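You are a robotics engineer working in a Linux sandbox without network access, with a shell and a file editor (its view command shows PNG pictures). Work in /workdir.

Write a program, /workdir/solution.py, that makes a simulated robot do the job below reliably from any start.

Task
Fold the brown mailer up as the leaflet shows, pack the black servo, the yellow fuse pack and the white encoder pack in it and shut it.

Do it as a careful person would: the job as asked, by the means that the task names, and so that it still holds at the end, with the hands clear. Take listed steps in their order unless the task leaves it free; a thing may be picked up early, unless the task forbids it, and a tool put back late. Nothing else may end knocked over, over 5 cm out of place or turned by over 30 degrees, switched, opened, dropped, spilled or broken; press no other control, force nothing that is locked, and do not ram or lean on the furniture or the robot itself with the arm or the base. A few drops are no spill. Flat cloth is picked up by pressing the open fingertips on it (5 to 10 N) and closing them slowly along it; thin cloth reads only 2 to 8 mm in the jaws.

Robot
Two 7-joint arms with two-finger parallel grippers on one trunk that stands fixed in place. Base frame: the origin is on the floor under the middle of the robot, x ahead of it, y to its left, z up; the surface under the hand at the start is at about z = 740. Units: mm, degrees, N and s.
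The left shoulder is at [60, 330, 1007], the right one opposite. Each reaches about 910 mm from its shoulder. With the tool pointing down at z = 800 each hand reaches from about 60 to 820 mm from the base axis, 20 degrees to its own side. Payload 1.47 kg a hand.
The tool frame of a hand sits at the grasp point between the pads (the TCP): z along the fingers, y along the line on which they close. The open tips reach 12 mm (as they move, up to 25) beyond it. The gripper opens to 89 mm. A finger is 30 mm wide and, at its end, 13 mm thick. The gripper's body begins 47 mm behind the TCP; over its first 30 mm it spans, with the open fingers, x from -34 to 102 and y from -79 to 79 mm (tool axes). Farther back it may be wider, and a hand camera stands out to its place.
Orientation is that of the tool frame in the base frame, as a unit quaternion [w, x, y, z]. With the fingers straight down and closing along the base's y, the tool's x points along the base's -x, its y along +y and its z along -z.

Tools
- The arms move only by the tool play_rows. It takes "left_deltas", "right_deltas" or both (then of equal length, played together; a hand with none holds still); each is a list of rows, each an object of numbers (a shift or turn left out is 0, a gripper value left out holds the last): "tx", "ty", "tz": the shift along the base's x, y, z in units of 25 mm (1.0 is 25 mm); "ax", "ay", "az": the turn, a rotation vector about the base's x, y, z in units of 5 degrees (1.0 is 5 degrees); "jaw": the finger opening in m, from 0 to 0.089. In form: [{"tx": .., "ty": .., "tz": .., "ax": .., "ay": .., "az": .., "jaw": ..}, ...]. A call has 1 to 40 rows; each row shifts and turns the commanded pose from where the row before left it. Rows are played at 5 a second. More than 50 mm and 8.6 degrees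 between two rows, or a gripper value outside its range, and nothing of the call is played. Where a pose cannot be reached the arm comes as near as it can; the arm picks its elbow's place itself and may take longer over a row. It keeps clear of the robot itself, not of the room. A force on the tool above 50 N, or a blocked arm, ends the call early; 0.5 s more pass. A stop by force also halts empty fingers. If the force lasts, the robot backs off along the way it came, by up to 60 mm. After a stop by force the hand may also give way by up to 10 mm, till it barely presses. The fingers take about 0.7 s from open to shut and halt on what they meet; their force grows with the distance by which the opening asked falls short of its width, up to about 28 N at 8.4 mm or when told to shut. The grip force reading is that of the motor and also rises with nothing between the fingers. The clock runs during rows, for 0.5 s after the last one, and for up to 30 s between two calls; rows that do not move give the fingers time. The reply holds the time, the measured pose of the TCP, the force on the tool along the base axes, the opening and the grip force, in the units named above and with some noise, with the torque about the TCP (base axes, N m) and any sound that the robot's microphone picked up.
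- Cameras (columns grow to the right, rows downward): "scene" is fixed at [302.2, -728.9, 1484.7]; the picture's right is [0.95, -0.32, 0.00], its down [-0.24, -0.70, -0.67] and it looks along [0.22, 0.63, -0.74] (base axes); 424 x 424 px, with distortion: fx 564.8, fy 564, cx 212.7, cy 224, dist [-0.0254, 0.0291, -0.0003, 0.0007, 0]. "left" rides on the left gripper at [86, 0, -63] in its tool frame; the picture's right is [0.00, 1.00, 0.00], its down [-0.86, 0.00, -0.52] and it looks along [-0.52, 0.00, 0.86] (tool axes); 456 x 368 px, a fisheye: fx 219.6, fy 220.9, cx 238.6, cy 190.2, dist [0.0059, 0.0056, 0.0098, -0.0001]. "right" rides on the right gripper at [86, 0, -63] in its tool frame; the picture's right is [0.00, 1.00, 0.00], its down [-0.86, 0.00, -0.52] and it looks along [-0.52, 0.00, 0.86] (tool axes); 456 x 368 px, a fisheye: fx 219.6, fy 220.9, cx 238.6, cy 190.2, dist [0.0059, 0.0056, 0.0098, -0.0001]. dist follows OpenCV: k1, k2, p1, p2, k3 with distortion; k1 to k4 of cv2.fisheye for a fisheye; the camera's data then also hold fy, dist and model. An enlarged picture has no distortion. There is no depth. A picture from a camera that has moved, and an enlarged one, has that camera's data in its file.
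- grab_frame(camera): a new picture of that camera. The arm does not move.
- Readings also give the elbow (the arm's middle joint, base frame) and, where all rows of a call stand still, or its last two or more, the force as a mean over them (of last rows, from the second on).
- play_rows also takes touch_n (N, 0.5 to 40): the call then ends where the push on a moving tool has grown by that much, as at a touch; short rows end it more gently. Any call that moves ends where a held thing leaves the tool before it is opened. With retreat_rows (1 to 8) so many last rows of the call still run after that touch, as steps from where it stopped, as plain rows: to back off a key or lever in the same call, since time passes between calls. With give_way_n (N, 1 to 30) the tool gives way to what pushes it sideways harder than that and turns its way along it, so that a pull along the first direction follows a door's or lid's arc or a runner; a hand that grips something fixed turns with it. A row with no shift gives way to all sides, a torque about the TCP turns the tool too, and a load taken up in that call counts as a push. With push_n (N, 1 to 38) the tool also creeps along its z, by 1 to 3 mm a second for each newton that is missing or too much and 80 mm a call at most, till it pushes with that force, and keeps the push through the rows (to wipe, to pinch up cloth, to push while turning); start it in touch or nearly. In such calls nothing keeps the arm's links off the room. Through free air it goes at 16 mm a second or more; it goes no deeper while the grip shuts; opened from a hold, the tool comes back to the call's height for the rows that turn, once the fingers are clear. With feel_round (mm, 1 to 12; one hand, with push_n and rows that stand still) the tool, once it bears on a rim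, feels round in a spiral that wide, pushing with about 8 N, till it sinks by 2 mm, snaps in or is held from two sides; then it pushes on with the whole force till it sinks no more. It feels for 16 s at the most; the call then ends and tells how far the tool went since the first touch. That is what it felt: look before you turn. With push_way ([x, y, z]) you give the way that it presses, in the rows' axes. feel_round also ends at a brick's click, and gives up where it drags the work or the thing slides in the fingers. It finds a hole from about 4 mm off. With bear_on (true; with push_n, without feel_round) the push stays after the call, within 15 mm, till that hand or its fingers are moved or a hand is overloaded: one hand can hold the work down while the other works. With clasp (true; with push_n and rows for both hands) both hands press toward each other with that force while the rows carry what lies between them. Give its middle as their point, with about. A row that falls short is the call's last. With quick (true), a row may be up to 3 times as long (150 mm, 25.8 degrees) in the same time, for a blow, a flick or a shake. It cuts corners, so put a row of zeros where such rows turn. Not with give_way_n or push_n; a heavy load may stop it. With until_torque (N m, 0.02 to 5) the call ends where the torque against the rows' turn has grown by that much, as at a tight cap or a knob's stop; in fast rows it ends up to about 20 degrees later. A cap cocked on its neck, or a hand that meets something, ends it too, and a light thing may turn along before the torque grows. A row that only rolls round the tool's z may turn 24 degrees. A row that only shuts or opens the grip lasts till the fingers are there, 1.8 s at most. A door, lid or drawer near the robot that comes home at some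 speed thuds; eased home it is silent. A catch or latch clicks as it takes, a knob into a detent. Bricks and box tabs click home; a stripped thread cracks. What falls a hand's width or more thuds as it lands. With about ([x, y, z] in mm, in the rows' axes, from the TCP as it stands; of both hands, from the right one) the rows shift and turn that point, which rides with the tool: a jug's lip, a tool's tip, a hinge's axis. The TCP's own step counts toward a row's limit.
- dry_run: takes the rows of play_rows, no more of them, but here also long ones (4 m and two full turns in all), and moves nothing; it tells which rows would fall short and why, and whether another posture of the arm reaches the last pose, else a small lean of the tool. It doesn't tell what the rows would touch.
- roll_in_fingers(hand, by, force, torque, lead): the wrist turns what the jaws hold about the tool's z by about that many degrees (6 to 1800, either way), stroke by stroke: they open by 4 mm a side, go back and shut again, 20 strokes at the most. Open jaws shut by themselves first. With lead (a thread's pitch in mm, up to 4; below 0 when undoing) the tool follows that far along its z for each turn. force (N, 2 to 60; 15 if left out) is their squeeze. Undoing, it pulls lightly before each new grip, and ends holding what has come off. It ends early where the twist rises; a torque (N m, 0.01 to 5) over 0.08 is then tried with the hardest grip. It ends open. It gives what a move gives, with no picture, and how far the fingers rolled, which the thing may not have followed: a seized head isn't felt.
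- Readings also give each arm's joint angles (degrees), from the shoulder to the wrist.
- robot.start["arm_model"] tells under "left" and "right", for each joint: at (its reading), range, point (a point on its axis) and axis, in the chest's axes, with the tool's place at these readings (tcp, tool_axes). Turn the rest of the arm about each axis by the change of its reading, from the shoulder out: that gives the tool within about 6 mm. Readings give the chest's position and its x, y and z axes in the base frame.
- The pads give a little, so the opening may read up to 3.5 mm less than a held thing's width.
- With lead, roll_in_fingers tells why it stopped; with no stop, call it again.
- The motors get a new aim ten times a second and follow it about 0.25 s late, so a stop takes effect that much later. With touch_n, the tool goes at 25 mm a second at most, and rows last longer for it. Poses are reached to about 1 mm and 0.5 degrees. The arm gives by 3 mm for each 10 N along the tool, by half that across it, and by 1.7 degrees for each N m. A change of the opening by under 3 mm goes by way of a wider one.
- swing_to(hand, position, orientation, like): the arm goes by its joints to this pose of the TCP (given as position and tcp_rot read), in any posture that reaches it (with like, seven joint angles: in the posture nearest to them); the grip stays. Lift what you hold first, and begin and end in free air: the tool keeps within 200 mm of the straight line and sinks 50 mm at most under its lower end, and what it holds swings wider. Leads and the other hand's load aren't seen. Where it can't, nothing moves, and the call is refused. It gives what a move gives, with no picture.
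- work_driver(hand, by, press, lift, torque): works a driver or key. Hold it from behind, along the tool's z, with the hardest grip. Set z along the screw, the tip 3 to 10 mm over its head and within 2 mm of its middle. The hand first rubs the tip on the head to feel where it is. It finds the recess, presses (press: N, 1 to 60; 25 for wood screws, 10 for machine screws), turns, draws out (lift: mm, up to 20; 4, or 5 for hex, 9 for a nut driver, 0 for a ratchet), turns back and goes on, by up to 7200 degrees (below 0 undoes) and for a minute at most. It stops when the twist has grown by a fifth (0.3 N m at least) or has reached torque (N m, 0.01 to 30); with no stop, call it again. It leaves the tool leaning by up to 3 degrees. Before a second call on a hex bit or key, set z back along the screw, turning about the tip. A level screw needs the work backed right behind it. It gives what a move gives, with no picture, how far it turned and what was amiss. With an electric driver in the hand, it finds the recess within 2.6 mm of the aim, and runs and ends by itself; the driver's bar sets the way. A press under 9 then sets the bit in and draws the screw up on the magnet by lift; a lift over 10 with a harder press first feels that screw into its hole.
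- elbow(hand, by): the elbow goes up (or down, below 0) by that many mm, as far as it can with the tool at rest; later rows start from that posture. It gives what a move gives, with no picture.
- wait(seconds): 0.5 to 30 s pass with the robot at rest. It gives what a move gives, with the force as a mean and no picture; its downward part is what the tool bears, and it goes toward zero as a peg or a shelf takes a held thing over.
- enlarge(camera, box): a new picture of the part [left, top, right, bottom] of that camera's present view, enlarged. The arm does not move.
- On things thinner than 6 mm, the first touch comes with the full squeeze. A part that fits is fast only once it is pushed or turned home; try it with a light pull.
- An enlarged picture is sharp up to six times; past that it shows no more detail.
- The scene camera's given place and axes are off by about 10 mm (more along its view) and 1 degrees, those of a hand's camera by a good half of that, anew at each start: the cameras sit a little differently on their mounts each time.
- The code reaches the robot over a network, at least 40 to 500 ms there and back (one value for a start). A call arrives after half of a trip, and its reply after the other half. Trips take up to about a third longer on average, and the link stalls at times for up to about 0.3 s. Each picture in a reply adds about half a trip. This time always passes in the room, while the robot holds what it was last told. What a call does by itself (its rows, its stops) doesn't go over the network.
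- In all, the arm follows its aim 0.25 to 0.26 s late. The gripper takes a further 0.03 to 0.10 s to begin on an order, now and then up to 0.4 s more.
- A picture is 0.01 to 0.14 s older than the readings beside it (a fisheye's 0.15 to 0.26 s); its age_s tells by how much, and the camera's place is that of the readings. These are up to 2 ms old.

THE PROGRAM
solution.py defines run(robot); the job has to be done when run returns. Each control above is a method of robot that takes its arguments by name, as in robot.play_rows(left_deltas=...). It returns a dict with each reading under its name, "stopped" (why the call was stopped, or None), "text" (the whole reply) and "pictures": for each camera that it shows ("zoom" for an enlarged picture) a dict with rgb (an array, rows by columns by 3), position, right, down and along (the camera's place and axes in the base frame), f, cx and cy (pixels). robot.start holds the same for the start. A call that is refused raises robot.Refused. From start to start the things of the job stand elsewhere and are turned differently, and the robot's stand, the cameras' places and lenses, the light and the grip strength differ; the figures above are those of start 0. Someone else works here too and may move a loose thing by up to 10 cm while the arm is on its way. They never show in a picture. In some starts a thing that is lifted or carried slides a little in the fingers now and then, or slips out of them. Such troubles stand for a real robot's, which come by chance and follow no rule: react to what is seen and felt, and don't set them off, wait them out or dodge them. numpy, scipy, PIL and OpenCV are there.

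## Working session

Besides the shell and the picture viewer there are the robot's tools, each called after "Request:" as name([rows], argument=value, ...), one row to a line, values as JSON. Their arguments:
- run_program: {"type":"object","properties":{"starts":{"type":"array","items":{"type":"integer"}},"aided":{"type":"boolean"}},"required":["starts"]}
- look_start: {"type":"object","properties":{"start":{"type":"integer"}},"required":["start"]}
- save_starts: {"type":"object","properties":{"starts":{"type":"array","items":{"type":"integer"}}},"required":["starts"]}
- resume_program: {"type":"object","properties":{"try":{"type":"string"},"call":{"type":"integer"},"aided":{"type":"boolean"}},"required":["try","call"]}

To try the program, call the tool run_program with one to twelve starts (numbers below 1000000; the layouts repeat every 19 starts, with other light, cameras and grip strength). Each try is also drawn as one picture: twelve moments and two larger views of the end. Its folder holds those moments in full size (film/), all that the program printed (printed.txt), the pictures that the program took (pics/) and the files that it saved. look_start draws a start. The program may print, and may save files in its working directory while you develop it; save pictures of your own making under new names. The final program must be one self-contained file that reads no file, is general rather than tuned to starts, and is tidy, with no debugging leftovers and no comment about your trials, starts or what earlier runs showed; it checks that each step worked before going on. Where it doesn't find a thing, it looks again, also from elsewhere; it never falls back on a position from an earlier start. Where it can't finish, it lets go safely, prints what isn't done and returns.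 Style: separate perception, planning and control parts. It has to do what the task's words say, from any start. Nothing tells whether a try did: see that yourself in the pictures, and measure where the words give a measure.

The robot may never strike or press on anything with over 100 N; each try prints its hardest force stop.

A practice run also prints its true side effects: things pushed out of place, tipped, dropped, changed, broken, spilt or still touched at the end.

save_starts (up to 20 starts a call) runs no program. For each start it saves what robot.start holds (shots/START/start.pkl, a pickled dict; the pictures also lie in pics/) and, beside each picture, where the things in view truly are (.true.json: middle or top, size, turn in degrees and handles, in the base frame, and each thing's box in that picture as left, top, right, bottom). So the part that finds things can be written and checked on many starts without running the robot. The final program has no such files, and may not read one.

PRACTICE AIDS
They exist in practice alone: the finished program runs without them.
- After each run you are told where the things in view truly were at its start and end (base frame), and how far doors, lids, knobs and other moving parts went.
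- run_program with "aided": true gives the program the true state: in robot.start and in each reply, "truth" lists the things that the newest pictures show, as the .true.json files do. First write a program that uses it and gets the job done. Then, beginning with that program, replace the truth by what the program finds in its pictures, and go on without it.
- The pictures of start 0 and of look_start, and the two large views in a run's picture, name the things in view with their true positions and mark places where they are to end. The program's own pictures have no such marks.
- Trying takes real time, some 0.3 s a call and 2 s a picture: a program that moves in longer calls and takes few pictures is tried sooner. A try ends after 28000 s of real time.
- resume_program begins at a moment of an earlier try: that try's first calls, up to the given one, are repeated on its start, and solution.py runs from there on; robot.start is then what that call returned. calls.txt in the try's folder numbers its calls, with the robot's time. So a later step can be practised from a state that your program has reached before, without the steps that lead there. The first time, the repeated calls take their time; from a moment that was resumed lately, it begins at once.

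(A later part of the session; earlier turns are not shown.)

```bash
cd /workdir; ls; wc -l src/*; ls runs | tail -20; sed -n "/## shut/,\$p" runs/061_start42/log.txt | cut -c1-200 | head -120
```

```text
old
pics
runs
shots
solution.py
src
start0
tmp
tools
  310 src/10_geometry.py
  532 src/20_perception.py
  359 src/30_planning.py
  171 src/40_control.py
  688 src/50_job.py
 2060 total
058_start35
058_start36
059_start26
059_start35
059_start38
059_start40
059_start42
059_start45
060_start26
060_start30
060_start35
060_start38
060_start40
060_start42
061_start26
061_start35
061_start38
061_start40
061_start42
061_start43
## shut the lid t827
The trial failure of the lid 88
   swing left [4, -18, -1, 133, 0, 64, -147] [0, -18, 3, 133, 1, 65, 73] 5.3s
   swing right [-141, 21, 147, 132, -12, 66, -90] [5, -18, -2, 133, -1, 65, -83] 4.1s
  v55 t846 ag0.99 (476.6,-18.0,-3.7) Lfe=90 Lbe=90 Llidg=93 Rfe=90 Rbe=90 Rlidg=95 bw=85 fw=86 Low=90 Lwt=84 Liw=96 Row=90 Rwt=84 Riw=96 tuck=46 | err [ 0.9  0.3 -0.1] Rlidg+5
   S l1   d(-0.9 -0.1 -0.1) bw84 lid1 tuck45 wg 91 89 tip-fw(96,154) [[0, 0, 1], [0, 0, 0]]
   S r1   d(-1.7 -4.7 -0.7) bw84 lid1 tuck45 wg 91 89 tip-fw(96,154) [[0, 0, 0], [-1, 0, 1]]
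   S r15  d(-1.6 -4.7 -0.8) bw87 lid31 tuck91 wg 91 89 tip-fw(17,71) [[0, 0, 0], [-1, 2, 3]]
   ! t874 ['stopped in row 17 (right hand): the held thing left the tool; the commanded pose is now the measured one'] 
   S r8   d(9.3 -6.3 0.2) bw85 lid73 tuck75 wg 91 89 tip-fw(-17,-2) [[0, -1, 0], [0, 1, 1]]
   S r4   d(9.4 -6.4 -0.3) bw85 lid72 tuck54 wg 91 89 tip-fw(-30,15) [[0, 0, 0], [1, 0, 1]]
   S r3   d(8.2 -6.3 -0.5) bw85 lid87 tuck38 wg 91 89 tip-fw(-38,-11) [[0, 0, 0], [1, -1, 7]]
   swing left [2, -18, 1, 133, 0, 64, 74] [6, -18, -3, 133, -1, 65, -146] 5.3s
   swing right [6, -17, -3, 133, -1, 65, -82] [5, -18, -2, 133, -1, 65, -146] 2.2s
  v56 t902 ag0.93 (483.4,-24.4,-4.3) Lfe=90 Lbe=90 Llidg=93 Rfe=90 Rbe=90 Rlidg=95 bw=83 fw=86 Low=90 Lwt=84 Liw=96 Row=90 Rwt=84 Riw=96 tuck=88 lid=60 | err [ 0.1 -0.2 -0.1] Rlidg+5 tuck+44 lid+7
The attempt to shut the lid didn't take.
  v57 t906 ag0.98 (483.1,-25.1,-4.3) Lfe=90 Lbe=90 Llidg=93 Rfe=90 Rbe=90 Rlidg=95 bw=87 fw=86 Low=90 Lwt=84 Liw=96 Row=90 Rwt=84 Riw=96 tuck=49 lid=54 | err [-0.6 -0.9 -0.1] Rlidg+5 tuck+5
   swing left [9, -18, -5, 132, -1, 65, -162] [-2, -18, 4, 133, 2, 65, 72] 5.6s
   ! t919 ["right hand out of reach, approached as far as the arm can: row 11 (row 11: the arm would meet the robot's body; short by 9.0 mm and 7.0 degrees)"] 
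  v58 t919 ag0.98 (483.7,-24.7,-4.6) Lfe=90 Lbe=90 Llidg=93 Rfe=90 Rbe=90 Rlidg=95 bw=88 fw=85 Low=90 Lwt=84 Liw=96 Row=90 Rwt=84 Riw=96 tuck=47 lid=53 | err [-0.1 -0.4 -0.3] Rlidg+5
   S l1   d(0.1 0.4 0.4) bw88 lid53 tuck44 wg 91 89 tip-fw(-26,65) [[0, 0, 1], [0, 0, 0]]
   ! t936 ['right hand out of reach, approached as far as the arm can: row 3 (row 3: joint 5 at its end (1 is at the shoulder); short by 9.0 mm and 2.0 degrees)'] 
Setback while trying to shut the lid: the right hand fell short
   ! t940 ["right hand out of reach, approached as far as the arm can: row 3 (row 3: the arm would meet the robot's body; short by 17.0 mm and 0.0 degrees)"] 
The right hand isn't clear: the right hand fell short
   swing left [0, -17, 3, 134, 0, 64, 73] [6, -18, -2, 133, -1, 65, -146] 5.3s
   swing right [90, -58, -62, 128, -49, 89, -89] [6, -17, -3, 133, -1, 65, -146] 2.6s
  v59 t955 ag0.98 (483.4,-25.0,-4.4) Lfe=90 Lbe=90 Llidg=93 Rfe=90 Rbe=90 Rlidg=95 bw=88 fw=86 Low=90 Lwt=84 Liw=96 Row=90 Rwt=84 Riw=96 tuck=46 lid=53 | err [-0.5 -0.2 -0.2] Rlidg+5
   swing left [8, -18, -4, 133, -2, 65, -162] [-2, -18, 4, 133, 1, 65, 72] 5.6s
   ! t969 ["right hand out of reach, approached as far as the arm can: row 11 (row 11: the arm would meet the robot's body; short by 11.0 mm and 8.0 degrees)"] 
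  v60 t969 ag0.98 (483.5,-25.1,-4.6) Lfe=90 Lbe=90 Llidg=93 Rfe=90 Rbe=90 Rlidg=95 bw=88 fw=85 Low=90 Lwt=84 Liw=96 Row=90 Rwt=84 Riw=96 tuck=45 lid=53 | err [-0.4 -0.3 -0.3] Rlidg+5
   S l1   d(0.5 0.4 0.4) bw88 lid53 tuck44 wg 91 89 tip-fw(-26,65) [[1, 0, 0], [0, -1, 0]]
   ! t985 ["right hand out of reach, approached as far as the arm can: row 3 (row 3: the arm would meet the robot's body; short by 8.0 mm and 2.0 degrees)"] 
Setback while trying to shut the lid: the right hand fell short
   ! t989 ["right hand out of reach, approached as far as the arm can: row 3 (row 3: the arm would meet the robot's body; short by 16.0 mm and 0.0 degrees)"] 
The right hand isn't clear: the right hand fell short
   swing left [0, -18, 3, 134, 0, 64, 73] [5, -18, -2, 133, -1, 65, -146] 5.3s
   swing right [91, -61, -62, 128, -50, 91, -87] [5, -18, -2, 133, -1, 65, -146] 2.9s
  v61 t1005 ag0.98 (483.7,-25.3,-4.4) Lfe=90 Lbe=90 Llidg=93 Rfe=90 Rbe=90 Rlidg=95 bw=88 fw=85 Low=90 Lwt=84 Liw=96 Row=90 Rwt=84 Riw=96 tuck=45 lid=53 | err [-0.5 -0.4 -0.1] Rlidg+5
   swing left [7, -17, -4, 132, -1, 65, -162] [-2, -18, 4, 133, 2, 65, 72] 5.6s
   ! t1018 ["right hand out of reach, approached as far as the arm can: row 11 (row 11: the arm would meet the robot's body; short by 11.0 mm and 8.0 degrees)"] 
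  v62 t1018 ag0.98 (483.7,-25.2,-4.9) Lfe=90 Lbe=90 Llidg=93 Rfe=90 Rbe=90 Rlidg=95 bw=87 fw=84 Low=90 Lwt=84 Liw=96 Row=90 Rwt=84 Riw=96 tuck=45 lid=54 | err [-0.4 -0.3 -0.6] Rlidg+5
   S l1   d(0.5 0.4 0.6) bw88 lid53 tuck44 wg 91 89 tip-fw(-26,65) [[-1, -1, 0], [-1, 0, 0]]
   ! t1035 ["right hand out of reach, approached as far as the arm can: row 4 (row 4: the arm would meet the robot's body; short by 13.0 mm and 3.0 degrees)"] 
Setback while trying to shut the lid: the right hand fell short
   ! t1039 ["right hand out of reach, approached as far as the arm can: row 3 (row 3: the arm would meet the robot's body; short by 14.0 mm and 0.0 degrees)"] 
The right hand isn't clear: the right hand fell short
   Q l -2:21 -25:26 -5:11 108:140 -3:46 44:71 -162:73 r -140:91 -112:40 -136:147 80:176 -175:16 -9:91 -156:-8
   ! t1043 ["right hand out of reach, approached as far as the arm can: row 1 (row 1: the arm would meet the robot's body; short by 17.0 mm and 0.0 degrees)"] 
The right hand isn't clear: the right hand fell short
Stopped: couldn't shut the lid. Not done: shut the lid
```

```bash
cd /workdir; cat src/50_job.py
```

```text
class Job:
    """Carries the job out step by step, and looks at the result of each."""

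    ATTEMPTS = 4

    def __init__(self, robot):
        self.arms = Arms(robot)
        self.eyes = Eyes(robot, self.arms)
        self.box = self.places = None
        self.things, self.done = {}, set()
        self.to_open, self.picked_at, self.stage = {}, {}, {}

    def steps(self):
        """What is to be done, how, and how to tell that it is."""
        def at_least(angle, *creases):
            return lambda: all(self.box[crease] >= angle for crease in creases)

        def noted(what):
            return lambda: what in self.done

        steps = [("find the mailer and the things", self.survey, (), noted("survey")),
                 ("make room for the blank", self.make_room, (), noted("room")),
                 ("crease the back wall", self.crease_back, (), at_least(17, "back wall")),
                 ("raise the front wall", self.raise_front, (), at_least(75, "front wall")),
                 ("raise the back wall", self.raise_back, (), at_least(52, "back wall"))]
        steps += [(f"fold the {hand} ears in", self.fold_ears, (hand,),
                   at_least(72, f"{hand} front ear", f"{hand} back ear")) for hand in HANDS[::-1]]
        steps += [(f"roll the {hand} side in", self.roll_side, (hand,), noted(hand)) for hand in HANDS]
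        steps += [(f"pack the {name}", self.pack, (name,), noted(name)) for name in SLOTS]
        steps += [(f"fold the {hand} lid wing in", self.fold_wing, (hand,),
                   at_least(80, f"{hand} lid wing")) for hand in HANDS]
        return steps + [("bend the tuck flap", self.bend_tuck, (), at_least(30, "tuck flap")),
                        ("shut the lid", self.shut, (), noted("shut"))]

    def carry_out(self):
        steps = self.steps()
        for index, (what, action, arguments, is_done) in enumerate(steps):
            try:
                self.insist(what, action, arguments, is_done)
            except Unfinished as reason:
                self.let_go()
                print(f"Stopped: {reason}. Not done: " + "; ".join(step[0] for step in steps[index:]))
                return
        print("The mailer is folded, packed and shut.")

    def insist(self, what, action, arguments, is_done):
        for attempt in range(self.ATTEMPTS):
            try:
                if attempt and "survey" in self.done:
                    self.take_stock()
                if not is_done():
                    action(*arguments, attempt)
            except (Setback, self.arms.robot.Refused) as reason:
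                print(f"Setback while trying to {what}: {reason}")
                self.let_go()
                continue
            if is_done():
                return
            print(f"The attempt to {what} didn't take.")
        raise Unfinished(f"couldn't {what}")

    # ---- Moves in the mailer's frame

    def go(self, hand, *poses, **options):
        return self.arms.follow(hand, [self.box.to_base(pose) for pose in poses], **options)

    def clear_way(self, hand, pose):
        """Goals that take a hand to a base-frame pose, over the mailer if need be."""
        start = self.arms.aim[hand].opened(None)
        ways = [[pose]] + [[at_least_high(start, height), at_least_high(pose, height), pose]
                           for height in (170, 230, 290)]
        if self.box is None:
            return ways[0]
        return max(ways, key=lambda way: min(clearance(self.arms.route(hand, way), self.box), 20) // 4)

    def withdraw(self, hand, heading=30):
        """Takes a hand out to its side, where it turns and the arm is straightened."""
        rest = rest_pose(hand, heading)
        old = max(self.arms.heading[hand], least_heading(hand, rest.p) + 5)
        self.arms.travel({hand: self.clear_way(hand, rest_pose(hand, old))})
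        self.arms.swing(hand, rest)

    def bring(self, poses):
        """Brings hands to base-frame poses in free air."""
        for hand, pose in poses.items():
            heading = wound(hand, pose)
            if (abs(heading - self.arms.heading[hand]) > 75 or self.arms.is_twisted(hand)
                    and np.linalg.norm(pose.p - self.arms.aim[hand].p) > 60):
                self.withdraw(hand, max(heading, 30))
        self.arms.travel({hand: self.clear_way(hand, pose) for hand, pose in poses.items()})

    def come(self, poses):
        self.bring({hand: self.box.to_base(pose) for hand, pose in poses.items()})

    def look(self, *loose):
        self.box = self.eyes.track(self.box, loose)

    def take_stock(self):
        """Looks at the mailer afresh, from high above."""
        self.bring({hand: overview_pose(hand, self.box["x"] - 110) for hand in HANDS})
        if self.box["tuck flap"] > 30:
            self.look("lid")
        elif self.box["left front ear"] > 70:
            self.look("back wall", *[hand for hand in HANDS if hand not in self.done])
        else:
            self.look("rocked", "back wall", "front wall")

    def approach(self, plan, *loose, leeway=15, move=None):
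        """Brings hands to the poses that the plan gives, until the mailer is seen to stay put."""
        for _ in range(3):
            before = self.box
            (move or self.come)(plan())
            self.look(*loose)
            if self.box.near(before, leeway, leeway / 2):
                return
        raise Setback("the mailer doesn't stay where it was seen")

    def expect(self, changes):
        self.box = self.box.but(changes)

    def press(self, hand, pose, newtons):
        self.arms.touch_down(hand, self.box.to_base(pose))
        self.arms.bear_down(hand, newtons)
        self.expect({"rocked": 0})

    def lift_off(self, hand, height):
        self.arms.set_aim(hand, self.arms.pose(hand))
        self.arms.shift(hand, 0, 0, height)

    def pinch(self, hand, pose, gap, thickness=CARD):
        self.go(hand, pose.opened(gap), step=18)
        self.to_open[hand] = gap
        self.arms.grip(hand, 0, still=2)
        if self.arms.width(hand) > thickness + 3:
            raise Setback(f"the {hand} hand holds more than it should")

    def release(self, hand, distance=80):
        self.arms.set_aim(hand, self.arms.pose(hand))
        self.arms.grip(hand, self.to_open[hand])
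        del self.to_open[hand]
        self.arms.follow(hand, [self.arms.aim[hand].backed(distance)])

    def slide_to(self, hand, place):
        """Slides the box, by the wall that the hand holds, to the given place."""
        goal = self.box.but({key: place[key] for key in ("x", "y", "yaw")})
        held = self.arms.aim[hand].turned(goal.axes @ self.box.axes.T, self.box.origin)
        self.arms.follow(hand, [held.moved(goal.origin - self.box.origin).opened(None)],
                         step=12, degrees=3)
        self.box = goal

    def let_go(self):
        """Puts back what is carried, opens what is pinched and takes both hands clear."""
        for hand in HANDS:
            try:
                self.arms.set_aim(hand, self.arms.pose(hand))
                if hand in self.picked_at:
                    self.put_back(hand)
                elif hand in self.to_open:
                    self.release(hand, 110)
                elif self.arms.aim[hand].p[2] < TABLE_Z + 260:
                    self.arms.follow(hand, [self.arms.aim[hand].backed(70).opened(None)], step=20)
                self.arms.shift(hand, 0, 0, 30)
            except (Setback, self.arms.robot.Refused) as reason:
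                print(f"The {hand} hand isn't clear: {reason}")

    # ---- Finding things and making room

    def survey(self, attempt):
        for hand in HANDS:
            self.arms.swing(hand, rest_pose(hand))
        self.bring({hand: overview_pose(hand, 400 + 50 * attempt) for hand in HANDS})
        views = self.eyes.views(HANDS)
        self.box = self.eyes.find_blank(views)
        for hand in HANDS[::-1]:
            self.arms.travel({OTHER[hand]: [rest_pose(OTHER[hand])], hand: [survey_pose(hand, self.box)]})
            views += self.eyes.views([hand])
        self.box = self.eyes.calibrate(views, self.box)
        for name in BODIES:
            self.place(name, self.eyes.find_thing(name, views, self.box), self.box.origin)
        self.done.add("survey")

    def make_room(self, attempt):
        def blocking():
            return [name for name, thing in self.things.items() if in_the_way(thing.x, thing.y, self.places.swept)]

        self.places = choose_places(self.box, self.eyes.table, self.things.values())
        for name in blocking()[::-1 if attempt % 2 else 1]:
            self.park(name)
        if not blocking():
            self.done.add("room")

    def drag_to_edge(self):
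        """Drags the blank under the fingertips of both hands; the strokes allow for their slip."""
        place, follows, stroke = self.places.at_edge, 0.87, None

        def pose(hand, share, height=0):
            return drag_pose(hand, self.box.toward(place, share)).moved(0, 0, height)

        def distance_to(box):
            return max(np.linalg.norm(drag_pose(hand, box).p - pose(hand, 0).p) for hand in HANDS)

        for _ in range(9):
            self.approach(lambda: {hand: pose(hand, 0, 140) for hand in HANDS}, "rocked",
                          leeway=30, move=self.bring)
            if self.box.near(place, 5, 3, sideways=15):
                return
            if stroke:
                follows = (follows + np.clip(distance_to(before) / stroke, 0.25, 0.95)) / 2
            before, length = self.box, distance_to(place)
            slip = min(length * (1 / follows - 1) / 2 + 3, 28) / length
            stroke = length * (1 + 2 * slip)
            self.arms.travel({hand: [pose(hand, -slip, 45)] for hand in HANDS})
            for hand in HANDS:
                self.arms.touch_down(hand, pose(hand, -slip))
            touch = {hand: self.arms.aim[hand].p[2] - pose(hand, 0).p[2] for hand in HANDS}
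            shares = [-slip, *np.linspace(-slip, 1 + slip, int(stroke / 10) + 3), 1 + slip]
            self.arms.play({hand: [pose(hand, share, touch[hand] - 8) for share in shares]
                            for hand in HANDS})
            self.arms.travel({hand: [pose(hand, 1 + slip, 35)] for hand in HANDS})
            self.expect({**place, "rocked": 0})
        raise Setback("the blank doesn't follow the hands")

    def stand_by_at_edge(self, hold):
        """The blank overhangs, the right hand is over the place where it will hold it."""
        def overhangs():
            return self.box.near(self.places.at_edge, 7, 5, sideways=25)

        for _ in range(3):
            if not overhangs():
                self.drag_to_edge()
            self.come({"left": watch_pose("left").moved(-30, 20, -30)})
            self.approach(lambda: {"right": hold.moved(0, 0, 90)}, "rocked")
            if overhangs():
                return
        raise Setback("the blank doesn't stay at the table's edge")

    # ---- Front and back wall

    def slip_under(self, hand, pose):
        self.come({hand: pose.moved(-5, 0, 0).backed(60)})
        self.go(hand, pose.moved(-5, 0, 0), pose.moved(-1, 0, 0), step=15)

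    def crease_back(self, attempt):
        """Bends the back wall's crease a little, so that a finger will go under the lid."""
        self.stand_by_at_edge(back_wall_press("right"))
        self.press("right", back_wall_press("right"), 22)
        start, peak = lift_pose("left", 0), 72 + 5 * attempt
        self.slip_under("left", start)
        self.go("left", *sweep(lambda a: lift_pose("left", a), 0, peak), step=20, still=3)
        self.go("left", *sweep(lambda a: lift_pose("left", a), peak, 35, peak, 25), step=30, still=3)
        self.go("left", lift_pose("left", 25).moved(-30, 0, 0), lift_pose("left", 25).moved(-40, 0, 90))
        self.lift_off("right", 90)
        self.expect({"back wall": 26})
        self.come({"left": watch_pose("left").moved(-30, 20, -30)})
        self.look("back wall", "rocked")

    def raise_front(self, attempt):
        hand = "left"
        self.stand_by_at_edge(base_press("right"))
        self.press("right", base_press("right"), 17)

        def pose(angle):
            return front_wall_pose(hand, self.box, angle)

        first, peak = max(0, self.box["front wall"] - 18), 153
        self.slip_under(hand, pose(first))
        self.go(hand, *sweep(pose, first, 130), step=15)
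        self.go(hand, *sweep(pose, 130, peak), step=2.5, still=3)
        self.arms.wait(5 + 3 * attempt)
        self.go(hand, *sweep(pose, peak, 66), step=15)
        self.go(hand, pose(66).moved(-20, 0, 80))
        self.lift_off("right", 90)
        self.expect({"front wall": 86, "left front ear": -12, "right front ear": -12})
        self.come({hand: watch_pose(hand)})
        self.look("front wall", "rocked")

    def hold_front(self, hand):
        self.pinch(hand, front_pinch(hand, self.box), 40)
        self.expect({"front wall": 88, "rocked": 0})
        self.go(hand, front_pinch(hand, self.box).moved(0, 0, -1), step=15, still=2)

    def raise_back(self, attempt):
        hand, hold = "right", flap_press("left")

        def pose(angle):
            return back_wall_pose(hand, self.box, angle)

        def first():
            return self.box["back wall"] - 8

        if not self.box.near(self.places.at_back, 25, 8):
            self.withdraw(hand, 270)
            self.approach(lambda: {"left": front_pinch("left", self.box).backed(75).opened(40)}, "rocked")
            self.hold_front("left")
            self.slide_to("left", self.places.at_back)
            self.release("left")
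        self.approach(lambda: {"left": hold.moved(0, 0, 130),
                               hand: pose(first()).backed(60).moved(0, 0, 50)}, "back wall", "rocked")
        self.press("left", hold, 16)
        self.go(hand, pose(first()).backed(60), pose(first()))
        self.go(hand, *sweep(pose, first(), 90), step=25, still=2)
        self.go(hand, *sweep(pose, 90, 136 + 3 * attempt), step=25, still=20)
        self.go(hand, *sweep(pose, 136, 62), step=30)
        self.go(hand, pose(62).backed(70))
        self.lift_off("left", 110)
        self.expect({"back wall": 69})
        self.withdraw(hand, 270)
        self.look("back wall")

    # ---- Ears and sides

    def fold_ears(self, hand, attempt):
        holder, s = OTHER[hand], SIDE[hand]

        def stand_off():
            return ear_pose(hand, self.box, "back", 0).moved(14, 85 * s, 105)

        self.approach(lambda: {holder: front_pinch(holder, self.box).backed(75).opened(40),
                               hand: stand_off()}, "back wall")
        self.hold_front(holder)
        if not self.box.near(self.places.at_work, 20, 6):
            self.withdraw(hand, 90)
            self.slide_to(holder, self.places.at_work)
        self.approach(lambda: {hand: stand_off()}, "back wall")
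        for end, toward_edge in (("back", 14), ("front", -14)):
            name = f"{hand} {end} ear"
            if self.box[name] >= 72:
                continue
< truncated lines 331-359 >
...d(0, 18 * s, 0)

        self.approach(lambda: {holder: lid_pinch(holder, self.box).backed(80).opened(50),
                               hand: stand_off()}, "back wall")
        self.hold_lid(holder)
        self.go(holder, *sweep(lambda a: lid_pinch(holder, self.box.but({"back wall": a})),
                               self.box["back wall"], 89), step=12, still=3)
        self.expect({"back wall": 89})
        self.look()
        if not is_rolled:
            self.roll_flap(hand)
        self.lock_side(hand, cage)
        self.release(holder, 90)
        self.expect({**side_angles(hand, "standing"), "back wall": 86,
                     f"{hand} front ear": 89.5, f"{hand} back ear": 89.5})
        self.come({hand: watch_pose(hand)})
        self.look(hand, "back wall")
        if self.arms.clicks and self.box[f"{hand} outer wall"] > 80:
            self.done.add(hand)
            self.arms.clicks = 0

    def roll_flap(self, hand):
        """The hand that holds the lid tilts the box, and the other gets under the flap and rolls it."""
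        holder, s = OTHER[hand], SIDE[hand]
        level = self.arms.aim[holder]
        far_edge = self.box.origin + self.box.axes @ Y * -88 * s

        def flap(angle):
            return flap_pose(hand, self.box, angle)

        def tilt(*angles):
            self.arms.follow(holder, [level.turned(turn(self.box.axes @ X * s, angle), far_edge)
                                      for angle in angles], still=2)

        tilt(4.5, 9)
        self.go(hand, flap(19).moved(0, 18 * s, 0).backed(90), flap(19).moved(0, 8 * s, 0))
        self.go(hand, flap(31), step=8, still=1)
        tilt(4.5, 0)
        self.go(hand, *sweep(flap, 31, 90), step=15, still=2)
        self.go(hand, roll_pose(hand, self.box, -15), step=8)
        self.go(hand, *sweep(lambda a: roll_pose(hand, self.box, a), -15, 85), step=10, still=2)

    def lock_side(self, hand, cage):
        """Swings the inner wall home and presses its tabs into their slots."""
        self.to_open[hand] = 80
        *closing, shut = closing_poses(hand)
        self.go(hand, *cage, step=6)
        for pose, step in zip(closing, (6, 4, 4, 4)):
            self.go(hand, pose, step=step)
        self.go(hand, shut.opened(0), still=3)
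        self.arms.grip(hand, self.to_open.pop(hand), still=2)
        self.arms.shift(hand, 0, 0, 115)
        self.arms.grip(hand, 0)
        top = wall_top_press(hand)
        self.go(hand, top.moved(0, 0, 10), step=20, still=2)
        self.go(hand, top.moved(0, 0, -12), step=2, touch_n=14)
        self.lift_off(hand, 80)

    # ---- Packing

    def hand_for(self, spot):
        return "left" if spot[1] > self.box["y"] else "right"

    def neighbours(self, name):
        return [thing for thing in self.things.values() if thing.name not in self.done | {name}]

    def lane(self, hand, pose):
        """A pose like the given one and level with it, but well to the side of the box."""
        u = self.box.from_base(pose.p)[0]
        point = self.box.origin + self.box.axes @ [min(u, 200), 270 * SIDE[hand], 150]
        more = max(0, least_heading(hand, point) + 5 - wound(hand, pose))
        return Pose(point, turn(Z, more * SIDE[hand]) @ pose.R, None)

    def look_for(self, name, spot, height):
        """Looks at a spot of the table from above; gives the thing if it is to be seen there."""
        hand = self.hand_for(spot)
        pose = sighting_pose(hand, spot, height)
        self.bring({OTHER[hand]: rest_pose(OTHER[hand])})
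        self.arms.travel({hand: self.clear_way(hand, self.lane(hand, self.arms.aim[hand]))})
        if self.arms.is_twisted(hand):
            self.withdraw(hand)
        self.arms.travel({hand: [self.lane(hand, pose)]})
        self.arms.travel({hand: self.clear_way(hand, pose)})
        return self.eyes.find_thing(name, self.eyes.views([hand]), self.box)

    def search_table(self, name, last_seen):
        """Looks over the whole table, beginning where the thing was last seen."""
        spots = search_spots(self.box, self.eyes.table)
        for spot in sorted(spots, key=lambda spot: np.linalg.norm(spot - last_seen)):
            thing = self.look_for(name, spot, 210)
            if thing:
                return thing
        return None

    def place(self, name, thing, last_seen):
        """Notes where a thing has been seen; if it hasn't, it is searched for."""
        thing = thing or self.search_table(name, last_seen)
        if thing is None:
            raise Setback(f"the {name} isn't to be seen")
        self.things[name] = thing

    def sight(self, name):
        """Looks at a thing from close above, and tells which hand is to take it."""
        for _ in range(4):
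            spot = self.things[name].foot
            thing = self.look_for(name, spot, 150)
            self.place(name, thing, spot)
            if thing and np.linalg.norm(thing.foot - spot) < 60:
                return self.hand_for(spot)
        raise Setback(f"the {name} doesn't stay where it was seen")

    def pick(self, hand, name, choices):
        """Takes the thing with the first of the grasps that is free and in reach, if any is."""
        for _ in range(4):
            thing = self.things[name]
            for grasp in sorted(choices(thing), key=lambda g: wound(hand, g.pose) > 200):
                pose = grasp.pose.opened(min(grasp.width + 24, 85))
                way = [pose.backed(75), pose]
                if (0 < wound(hand, way[0]) - least_heading(hand, way[0].p) < 330
                        and clearance(self.arms.route(hand, way), self.box, self.neighbours(name)) > 6
                        and self.arms.reaches(hand, way)):
                    break
            else:
                return None
            self.arms.travel({hand: way[:1]})
            seen = self.eyes.find_thing(name, self.eyes.views([hand]), self.box)
            if seen is None:
                raise Setback(f"the {name} is no longer where it was seen")
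            self.things[name] = seen
            if (np.linalg.norm(seen.foot - thing.foot) < 12 and abs(wrap(seen.yaw - thing.yaw, 180)) < 9
                    and seen.size == thing.size):
                break
        else:
            raise Setback(f"the {name} doesn't stay where it was seen")
        pose = pose.moved(seen.foot - thing.foot)
        self.arms.follow(hand, [pose.backed(45)])
        if self.arms.follow(hand, [pose], step=5, touch_n=6):
            raise Setback(f"a finger met something beside the {name}")
        self.picked_at[hand] = pose
        self.arms.grip(hand, 0, still=2)
        self.check_held(hand, name, grasp)
        return grasp

    def check_held(self, hand, name, grasp):
        if not grasp.width - 9 < self.arms.width(hand) < grasp.width + 7:
            raise Setback(f"the {name} isn't in the fingers")

    def lower(self, hand, pose):
        """Lowers what a hand carries until it rests, and lets go of it."""
        pose = pose.opened(None)
        self.arms.follow(hand, [pose.backed(4), pose.moved(0, 0, -3)], step=5, touch_n=3, carrying=True)
        if self.arms.aim[hand].p[2] > pose.p[2] + 30:
            raise Setback("what the hand carries has met something too soon")
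        self.arms.grip(hand, self.arms.width(hand) + 9)
        del self.picked_at[hand]
        self.arms.follow(hand, [self.arms.aim[hand].backed(95)], step=20)

    def carry(self, hand, name, grasp, way, pose):
        self.arms.shift(hand, 0, 0, 85, step=20, carrying=True)
        self.arms.travel({hand: [goal.opened(None) for goal in way + [pose.backed(85)]]}, carrying=True)
        self.check_held(hand, name, grasp)
        self.lower(hand, pose)

    def put_back(self, hand):
        """Returns what a hand carries to where it was taken from."""
        pose = self.picked_at[hand].opened(None)
        if self.arms.width(hand) < 10:
            del self.picked_at[hand]
            self.arms.follow(hand, [self.arms.aim[hand].backed(70).opened(None)], step=20)
            return
        if np.linalg.norm(self.arms.aim[hand].p - pose.p) > 20:
            self.arms.follow(hand, [self.arms.aim[hand].backed(50).opened(None)], step=20)
            self.arms.travel({hand: self.clear_way(hand, pose.backed(70))})
        self.lower(hand, pose)

    def park(self, name):
        """Puts a thing at a free and handy place on the table."""
        hand = self.sight(name)
        spots = parking_spots(hand, self.things[name], self.neighbours(name), self.places, self.eyes.table)
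        if not spots:
            raise Setback(f"there is no free place for the {name}")
        ways = (False,) if name == "black servo" else (False, True)
        grasp = self.pick(hand, name, lambda thing: [
            grasp for leans in ((0,), (18, -18), (35, -35)) for lengthwise in ways
            for grasp in grasps(hand, thing, lengthwise, leans)])
        if grasp is None:
            raise Setback(f"the {name} can't be reached")
        pose = parking_pose(hand, name, spots[0], grasp)
        self.carry(hand, name, grasp, [], pose)
        self.place(name, self.eyes.find_thing(name, self.eyes.views([hand]), self.box), pose.p)

    def is_in_box(self, name, *hands):
        self.come({hand: inspection_pose(hand) for hand in hands})
        self.look()
        return self.eyes.is_packed(name, self.box)

    def pack(self, name, attempt):
        slot = SLOTS[name]
        if (name in self.stage and self.is_in_box(name, *HANDS)
                or self.stage.get(name) == "set in" and not self.search_table(name, self.box.origin)):
            self.done.add(name)
            return
        for other in self.neighbours(name):
            if attempt and np.linalg.norm(other.foot - self.things[name].foot) < 85:
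                self.park(other.name)
        for _ in range(2):
            hand = self.sight(name)
            grasp = self.pick(hand, name, lambda thing: grasps(
                hand, thing, slot.lengthwise, (slot.lean, slot.lean + 10)))
            if grasp is not None:
                break
            self.park(name)
        else:
            raise Setback(f"the {name} can't be reached")
        pose = self.box.to_base(slot_pose(hand, slot, grasp))
        way = [self.lane(hand, self.arms.aim[hand]), self.lane(hand, pose.backed(85))]
        self.stage[name] = "lifted"
        self.carry(hand, name, grasp, way, pose)
        self.stage[name] = "set in"
        if self.is_in_box(name, hand):
            self.done.add(name)

    # ---- The lid

    def fold_wing(self, hand, attempt):
        holder, name = OTHER[hand], f"{hand} lid wing"

        def pose(angle):
            return wing_pose(hand, self.box, angle)

        def start():
            return pose(max(0, self.box[name] - 15)).moved(16, 0, 0)

        self.approach(lambda: {holder: lid_pinch(holder, self.box).backed(80).opened(50),
                               hand: start().backed(80)}, "back wall")
        self.hold_lid(holder)
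        self.look()
        self.go(hand, start(), step=20)
        self.go(hand, *sweep(pose, max(0, self.box[name] - 15), 165), step=12, still=15)
        self.go(hand, *sweep(pose, 165, 70), step=15)
        self.go(hand, pose(70).backed(70))
        self.release(holder, 90)
        self.expect({name: 92})
        self.look(name)

    def bend_tuck(self, attempt):
        hand, holder = "right", "left"
        self.approach(lambda: {holder: side_pinch(holder, self.box).backed(70).opened(32),
                               hand: tuck_pinch(hand, self.box).backed(90).opened(40)}, "back wall")
        self.pinch(holder, side_pinch(holder, self.box), 32, 10)
        self.arms.shift(holder, 0, 0, -1)
        self.look()
        self.pinch(hand, tuck_pinch(hand, self.box), 40)
        rest = self.box["lid"]

        def pose(angle):
            return tuck_pinch(hand, self.box.but({"lid": rest - 0.07 * angle, "tuck flap": angle}))

        self.go(hand, *sweep(pose, self.box["tuck flap"], 102 + 4 * attempt), step=15, still=12)
        self.go(hand, *sweep(pose, 102, 48), step=15, still=1)
        self.release(hand, 60)
        self.release(holder, 70)
        self.expect({"tuck flap": 47, "back wall": 84})
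        self.withdraw(holder)
        self.look("tuck flap", "back wall")

    def hold_down(self, holder, stand_off, *loose):
        """One hand presses on a side wall, while the other waits at the pose that stand_off gives."""
        hold = side_press(holder)
        self.approach(lambda: {holder: hold.backed(90).moved(0, 0, 30), OTHER[holder]: stand_off()}, *loose)
        self.go(holder, hold.moved(0, 8, 25))
        self.press(holder, hold, 13)

    def reopen(self, attempt):
        """Stands a lid that has sprung half open upright again, and mends its flaps."""
        hand, holder = "right", "left"

        def pose(angle):
            return tuck_pinch(hand, self.box.but({"lid": angle, "tuck flap": 35}))

        self.hold_down(holder, lambda: pose(self.box["lid"]).backed(80).opened(70), "lid")
        self.pinch(hand, pose(self.box["lid"]), 70)
        self.go(hand, *sweep(pose, self.box["lid"], -40), step=15, still=15)
        self.go(hand, *sweep(pose, -40, 5), step=15, still=1)
        self.release(hand)
        self.lift_off(holder, 60)
        self.expect({"lid": 5, "tuck flap": 50})
        self.come({side: watch_pose(side) for side in HANDS})
        self.look("lid", "tuck flap", *[f"{side} lid wing" for side in HANDS])
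        for side in HANDS:
            if self.box[f"{side} lid wing"] < 70:
                self.fold_wing(side, attempt)
        if self.box["tuck flap"] < 35:
            self.bend_tuck(attempt)

    def shut(self, attempt):
        hand, holder = "right", "left"

        def gap():
            return 180 - self.box["lid"] - self.box["back wall"]

        if 25 < gap() < 70:
            self.reopen(attempt)
        self.hold_down(holder, lambda: bending_poses(hand, self.box)[0].backed(45),
                       "tuck flap" if gap() > 25 else "lid")
        bend, lower, press = (poses(hand, self.box)
                              for poses in (bending_poses, lowering_poses, pressing_poses))
        if gap() > 25:
            self.go(hand, bend[0])
            self.go(hand, *bend[1:], step=8, still=1)
            self.expect({"lid": ROOF, "tuck flap": 55})
            self.go(hand, *lower, step=8, still=1)
            self.go(hand, *press[:4], step=6, still=2)
        else:
            self.go(hand, press[3].backed(25), press[3], step=15)
        self.go(hand, *press[4:], step=3, still=2)
        self.arms.wait(3 + 2 * attempt)
        self.lift_off(hand, 80)
        self.lift_off(holder, 60)
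        self.expect({"lid": 177 - self.box["back wall"], "tuck flap": 88})
        self.come({side: watch_pose(side) for side in HANDS})
        self.look("lid")
        if gap() < 8:
            self.done.add("shut")
        elif gap() > 25:
            self.expect({"tuck flap": 50})


def run(robot):
    Job(robot).carry_out()
```

```bash
cd /workdir; cat src/30_planning.py
```

```text
# =============================================================================================
# Planning: hand poses, in the mailer's frame unless said otherwise
# =============================================================================================

def sweep(pose_at, *angles):
    """Poses along a fold, through the given angles in turn."""
    return [pose_at(a) for first, last in zip(angles, angles[1:])
            for a in np.linspace(first, last, int(abs(last - first) / 8) + 2)[1:]]


def at_least_high(pose, height):
    """In the base frame: the pose, raised to a height over the table if it is lower."""
    return pose.moved(0, 0, max(0, TABLE_Z + height - pose.p[2]))


def overview_pose(hand, x):
    """In the base frame: high over the hand's half of the table."""
    return Pose(np.array([max(x, 360), 170 * SIDE[hand], 1010.0]), hand_axes(hand), 89)


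def rest_pose(hand, heading=30):
    """In the base frame: high ahead of the shoulder, where the arm is free to turn."""
    return Pose(np.array([440, 310 * SIDE[hand], 980.0]), hand_axes(hand, heading), None)


def survey_pose(hand, box):
    """In the base frame: over the blank, looking to the hand's own side."""
    return Pose(box.origin + [20, 90 * SIDE[hand], 185], hand_axes(hand, 90), 89)


def sighting_pose(hand, spot, height=150):
    """In the base frame: the camera looks at a spot of the table from the shoulder's side."""
    way = from_shoulder(hand, spot)
    point = spot - way * max(0, 1 - 660 / np.linalg.norm(way)) + Z * height
    return Pose(point, hand_axes(hand, max(0, least_heading(hand, point) + 8)), 89)


def search_spots(box, table):
    """Spots on both sides of the mailer, from above which the whole table can be seen."""
    return [np.array([x, box["y"] + y, TABLE_Z]) for x in (max(table.edge + 80, 370), table.edge + 290)
            for y in (250, 420, -250, -480)]


def watch_pose(hand):
    return Pose(np.array([-70, 130 * SIDE[hand], 190.0]), hand_axes(hand, ahead=-10), 0)


def inspection_pose(hand):
    return Pose(np.array([5, 125 * SIDE[hand], 190.0]), hand_axes(hand), 0)


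# ---- Pressing the blank onto the table

def drag_pose(hand, box):
    """In the base frame: the fingertips are on the hand's side flap."""
    return tips_at(box.origin + box.axes @ [0, 130 * SIDE[hand], CARD], hand_axes(hand, 28))


def back_wall_press(hand):
    return touching([98, 15 * SIDE[hand], CARD], hand_axes(hand, 180, 5, 15), -Z)


def base_press(hand):
    return touching([46, 15 * SIDE[hand], CARD], hand_axes(hand, 180, 12), -Z, 50)


def flap_press(hand):
    return touching([0, 200 * SIDE[hand], CARD], hand_axes(hand, 270, 0, 20), -Z, 70)


# ---- Front and back wall

def under_edge(hand, edge, outward, jaw):
    """A finger on whose side the front edge rests; it stays steep while low, beside the stand."""
    R = hand_axes(hand, 0, ramp(edge[2], [0, 40], [-20, -32]), outward)
    return touching(edge + R[:, 2] * ramp(edge[2], [0, 40], [19, 14]), R, X, jaw)


def lift_pose(hand, angle):
    """Lifts the front edge so that the blank bends at the back wall's crease."""
    edge = np.array([56 - 175 * cos(angle), 25 * SIDE[hand], 175 * sin(angle)])
    return under_edge(hand, edge, ramp(angle, [0, 70], [0, 10]), 40)


def front_wall_pose(hand, box, angle):
    box, v = box.but({"front wall": angle}), 25 * SIDE[hand]
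    outward = ramp(angle, [0, 110], [5, 20])
    if angle < 58:
        return under_edge(hand, box.spot("front wall", -119, v)[0], outward, 0)
    point, axes = box.spot("front wall", -107, v)
    R = hand_axes(hand, 0, ramp(angle, [60, 120], [-30, -23]), outward)
    return touching(point, R, axes[:, 2])


def back_wall_pose(hand, box, angle):
    """Hooks under the tuck flap from the side, then pushes it on over the base."""
    box, s, R = box.but({"back wall": angle}), SIDE[hand], hand_axes(hand, 270, 0, 45)
    if angle >= 90:
        point, axes = box.spot("tuck flap", 251, 50 * s)
        return touching(point, R, axes[:, 2])
    point, axes = box.spot("tuck flap", 251, 72 * s)
    way = unit(np.cross(axes[:, 0], R[:, 2]))
    return touching(point + R[:, 2] * 30, R, way * np.sign(way @ axes[:, 2]))


# ---- Pinches that hold the box

def front_pinch(hand, box):
    point, axes = box.spot("front wall", -83, 45 * SIDE[hand], CARD / 2)
    pose = tips_at(point, axes @ frame([1, -SIDE[hand] * tan(22), 0], Y * SIDE[hand]))
    return pose.turned(box.rock, HEEL)


def corner_pinch(hand, box, panel, u, v):
    """Takes a panel that stands up slantwise, over its upper corner."""
    s = SIDE[hand]
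    point, axes = box.spot(panel, u, v * s, CARD / 2)
    return tips_at(point, axes @ frame([-1, -s, 0], [1, -s, 0]))


def lid_pinch(hand, box):
    return corner_pinch(hand, box, "lid", 215, 41)


def tuck_pinch(hand, box):
    return corner_pinch(hand, box, "tuck flap", 259, 38)


def side_pinch(hand, box):
    return tips_at([-18, 84.7 * SIDE[hand], 40], hand_axes(hand, 0, -30))


# ---- Ears and wings

def ear_pose(hand, box, end, angle):
    """The back wall yields while its ear is pushed, so there the hand leans well clear of the lid wing."""
    name, wall = f"{hand} {end} ear", box["back wall"]
    if end == "back":
        keys, wall = [0, 35, 65, 100, 165], ramp(angle, [0, 20, 95, 150], [wall, 76, 78, wall])
        tilts = [86, 88, 53, 32, 35], [-8, -44, -42, -27, -20], [44, 33, 33, 22, 15]
        u = ramp(angle, keys, [89, 77, 79, 80, 80])
    else:
        keys, u = [0, 90, 165], -80
        tilts = [90, 50, 35], [-12, -8, 0], [15, 15, 15]
    point, axes = box.but({name: angle, "back wall": wall}).spot(name, u, 125 * SIDE[hand])
    return touching(point, hand_axes(hand, *(ramp(angle, keys, t) for t in tilts)), axes[:, 2])


def wing_pose(hand, box, angle):
    name, s, swing = f"{hand} lid wing", SIDE[hand], ramp(angle, [0, 90, 165], [-5, 25, 48])
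    R = frame([cos(35) * sin(swing), -s * cos(35) * cos(swing), -sin(35)], Z)
    point, axes = box.but({name: angle}).spot(name, 182, 117 * s)
    return touching(point, R, axes[:, 2])


# ---- Side walls

def flap_pose(hand, box, angle):
    """Raises a side flap as a whole, a finger under its end."""
    s, keys, name = SIDE[hand], [15, 60, 90], f"{hand} inner wall"
    R = hand_axes(hand, *(ramp(angle, keys, t) for t in ([70, 40, 12], [0, -8, -14], [30, 28, 3])))
    box, u = box.but({f"{hand} outer wall": angle}), ramp(angle, keys, [-25, -20, -12])
    if angle >= 60:
        point, axes = box.spot(name, u, 200 * s)
        return touching(point, R, axes[:, 2])
    way = unit(np.cross(X, R[:, 2]))
    return touching(box.spot(name, u, 222.5 * s)[0] + R[:, 2] * 22, R, way * np.sign(way[2]))


def roll_pose(hand, box, angle):
    """The inner finger of the open hand pushes the inner wall over."""
    name = f"{hand} inner wall"
    box = box.but({f"{hand} outer wall": 91, f"{hand} wall top": angle / 2, name: angle / 2})
    point = box.spot(name, 0, 200 * SIDE[hand])[0] + [0, 36.5 * SIDE[hand], 2]
    return tips_at(point, hand_axes(hand, ramp(angle, [0, 60], [12, 0]), -14), 60)


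def straddle(hand, inner, outer, ahead):
    """The hand astride a side, its fingertips ending at two points given by v and z."""
    (v, z), (across, rise) = np.add(inner, outer) / 2, np.subtract(outer, inner)
    R = hand_axes(hand, 0, ahead, np.degrees(np.arctan2(-rise, across)))
    return tips_at([0, v * SIDE[hand], z], R, np.hypot(across, rise))


def caging_poses(hand, sprung):
    """Gets a rolled side between the fingers; one that has sprung outward is raised on the way."""
    tips = [((37.3, 60.2), (100, 60.2))]
    if sprung:
        tips = [((100, 70), (152, 40)), ((72, 73), (118, 50)), ((44, 66), (92, 56))]
    return [straddle(hand, inner, outer, -14) for inner, outer in tips]


def closing_poses(hand):
    """The hand comes down astride the side and closes, so that the inner wall swings home."""
    return [straddle(hand, (inner, z), (90, z), ahead) for inner, z, ahead in (
        (44.4, 42.2, -14), (50.1, 24.8, -10), (57.9, 15.6, -10), (70.8, 16.1, -10), (79.7, 15.6, -10))]


def wall_top_press(hand):
    return touching([-5, 83 * SIDE[hand], 68], hand_axes(hand, 0, -10), -Z)


# ---- The lid

TUCK_IN = 111
ROOF = 36


def astride(hand, front, back):
    """The open hand whose fingertips' inner edges end at two points of the plane v = 0."""
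    span = back - front
    R = frame(np.cross(span, -Y), -SIDE[hand] * Y)
    return tips_at((front + back) / 2 + Y * 15 * SIDE[hand], R, np.linalg.norm(span))


def lid_points(box, lid, tuck):
    """Where the fingers bear on the tuck flap and on the lid."""
    box = box.but({"lid": lid, "tuck flap": tuck})
    return box.spot("tuck flap", 267, 0)[0], box.spot("lid", 191, 0)[0]


def tuck_push(hand, box, lid, tuck):
    front = lid_points(box, lid, tuck)[0] + X * ramp(lid + tuck, [88, 96], [6.5, 0])
    return astride(hand, front, front + X * ramp(tuck, [92, TUCK_IN], [62, 48]))


def side_press(hand):
    """Fingertips on the outer edge of a side wall, leaning out of the lid wing's way."""
    return touching([32, 81.5 * SIDE[hand], 71.5], hand_axes(hand, 255, 10, 36), -Y * SIDE[hand])


def bending_poses(hand, box):
    """One finger bends the tuck flap in, till flap and lid stand like a roof between the fingers."""
    lid, tuck, keys = box["lid"] + 1, box["tuck flap"], [0, 16, 60, 90]
    lids, tucks = [lid, lid, lid + (ROOF - lid) / 4, ROOF], [tuck - 16, tuck, 90, TUCK_IN]
    return [tuck_push(hand, box, ramp(k, keys, lids), ramp(k, keys, tucks)) for k in np.linspace(0, 90, 16)]


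def lowering_poses(hand, box):
    """Lowers that roof till the tuck flap's edge is inside the front wall."""
    lids = np.linspace(ROOF, 159 - box["back wall"], 8)
    return [astride(hand, *lid_points(box, lid, TUCK_IN)) for lid in lids]


def pressing_poses(hand, box):
    """The front finger leaves the tuck flap and the other presses the lid home."""
    front, back = lid_points(box, 159 - box["back wall"], TUCK_IN)
    free = np.array([-68, 0, 80.0])
    poses = [astride(hand, front + (free - front) * k, back) for k in (0.25, 0.5, 0.75, 1)]
    for level in (169, 174, 178):
        back = lid_points(box, level - box["back wall"], TUCK_IN)[1]
        poses.append(astride(hand, np.array([-68, 0, back[2]]), back))
    return poses


# ---- Packing

Slot = namedtuple("Slot", "u v lengthwise lean")
SLOTS = {"black servo": Slot(3, -38, False, 8), "yellow fuse pack": Slot(27, 28, True, 15),
         "white encoder pack": Slot(-20, 28, True, 0)}
Grasp = namedtuple("Grasp", "pose lengthwise width lean height")


def grasps(hand, thing, lengthwise, leans):
    """Grasps from above, in the base frame; the wrist leans toward the camera's side."""
    width = thing.size[0 if lengthwise else 1]
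    for lean in leans:
        height = max(5.0, thing.size[2] - 25) + 15 * abs(sin(lean))
        for half_turn in (0, 180):
            yaw = wrap(thing.yaw + 90 * lengthwise, 180) + half_turn
            R = turn(Z, yaw) @ hand_axes(hand, 0, -lean)
            yield Grasp(tips_at(thing.foot + Z * height, R, width), lengthwise, width, lean, height)


def parking_pose(hand, name, spot, grasp):
    """In the base frame: sets a thing down so turned that it is easily taken for packing."""
    heading = 30 if grasp.lengthwise == SLOTS[name].lengthwise else 120
    R = turn(Z, heading * SIDE[hand]) @ hand_axes(hand, 0, -grasp.lean)
    return tips_at([*spot, TABLE_Z + grasp.height], R, grasp.width)


def slot_pose(hand, slot, grasp):
    """Sets a thing down on its inner edge, so that the finger's link clears the side wall."""
    tilt = 11 * np.sign(slot.v)
    point = [slot.u, slot.v, CARD + grasp.height + grasp.width / 2 * abs(sin(tilt))]
    return tips_at(point, turn(X, tilt) @ hand_axes(hand, 0, -grasp.lean), grasp.width)


def clearance(poses, box, things=()):
    """How near a hand at these base-frame poses comes to the mailer's raised parts and to things."""
    points = np.vstack([PANEL_POINTS[name] @ R.T + t for name, (R, t) in box.placed().items()]
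                       + [thing.rim for thing in things])
    points, least = points[points[:, 2] > TABLE_Z + 5], np.inf
    for pose in poses:
        low, high = hand_blocks(89 if pose.jaw is None else pose.jaw)
        local = ((points - pose.p) @ pose.R)[:, None]
        outside = np.maximum(0, np.maximum(low - local, local - high))
        least = np.linalg.norm(outside, axis=2).min(initial=least)
    return least


# ---- Where the mailer is worked on

OVERHANG = 24
HANDY_X = 470
FLAT = np.vstack(list(PANEL_POINTS.values()))
ELBOW_ROOM = np.array([(u, v, 0) for s in (1, -1) for u, v in
                       [(u, 250 * s) for u in (-50, -25, 0, 25)] + [(60, 200 * s)]
                       + [(u, v * s) for u in (20, 100) for v in (120, 170)]], float)
HOOK_ROOM = np.array([(250, -v, 0) for v in range(80, 240, 30)], float)


def on_table(box, points):
    return (points @ box.axes.T + box.origin)[:, :2]


def swept_points(start, at_edge, at_back, at_work):
    """Points of the table over which the blank or a low hand will pass."""
    swept = [on_table(at_back, HOOK_ROOM), on_table(at_work, ELBOW_ROOM)]
    for first, last, points in ((start, at_edge, FLAT), (at_edge, at_back, FLAT),
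                                (at_back, at_work, FLAT[FLAT[:, 0] < 60])):
        swept += [on_table(first.toward(last, share), points) for share in np.linspace(0, 1, 8)]
    return np.vstack(swept)


def in_the_way(x, y, swept, margin=48):
    return np.hypot(*(swept - [x, y]).T).min() < margin


Places = namedtuple("Places", "at_edge at_back at_work swept")


def choose_places(start, table, things):
    """Where the front wall is raised, where the back wall, and where the box is finished."""
    plans = []
    for y_edge, y in itertools.product(range(-100, 41, 20), range(-40, 41, 20)):
        edge, far = table.edge_at(y_edge), table.far
        if y_edge > ramp(edge, [230, 380], [-70, 45]) or y_edge < ramp(edge, [280, 380], [-100, -40]):
            continue
        at_edge = Mailer(x=edge + 119 - OVERHANG, y=y_edge, yaw=table.edge_yaw)
        at_work = Mailer(x=max(min(HANDY_X, far - 230), edge + 80), y=y, yaw=0)
        at_back = at_work.but({"x": max(min(at_work["x"], far - 305), at_edge["x"])})
        swept = swept_points(start, at_edge, at_back, at_work)
        blocking = sum(in_the_way(thing.x, thing.y, swept) for thing in things)
        plans.append((blocking * 100 + abs(y + 10) + abs(y - y_edge) / 2, len(plans),
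                      Places(at_edge, at_back, at_work, swept)))
    return min(plans)[2]


def parking_spots(hand, thing, others, places, table):
    """Free places on the hand's side of the table, the handiest first."""
    handy = places.at_work.origin[:2] + [90, 300 * SIDE[hand]]
    spots = [handy + shift for shift in itertools.product(range(-200, 121, 20), range(-120, 161, 20))]
    spots = [spot for spot in spots if not in_the_way(*spot, places.swept, 65) and table.holds(spot, 50)
             and all(np.hypot(*(spot - other.foot[:2])) > 105 for other in others)]
    return sorted(spots, key=lambda spot: np.hypot(*(spot - handy))
                  + 0.3 * np.hypot(*(spot - thing.foot[:2])))
```

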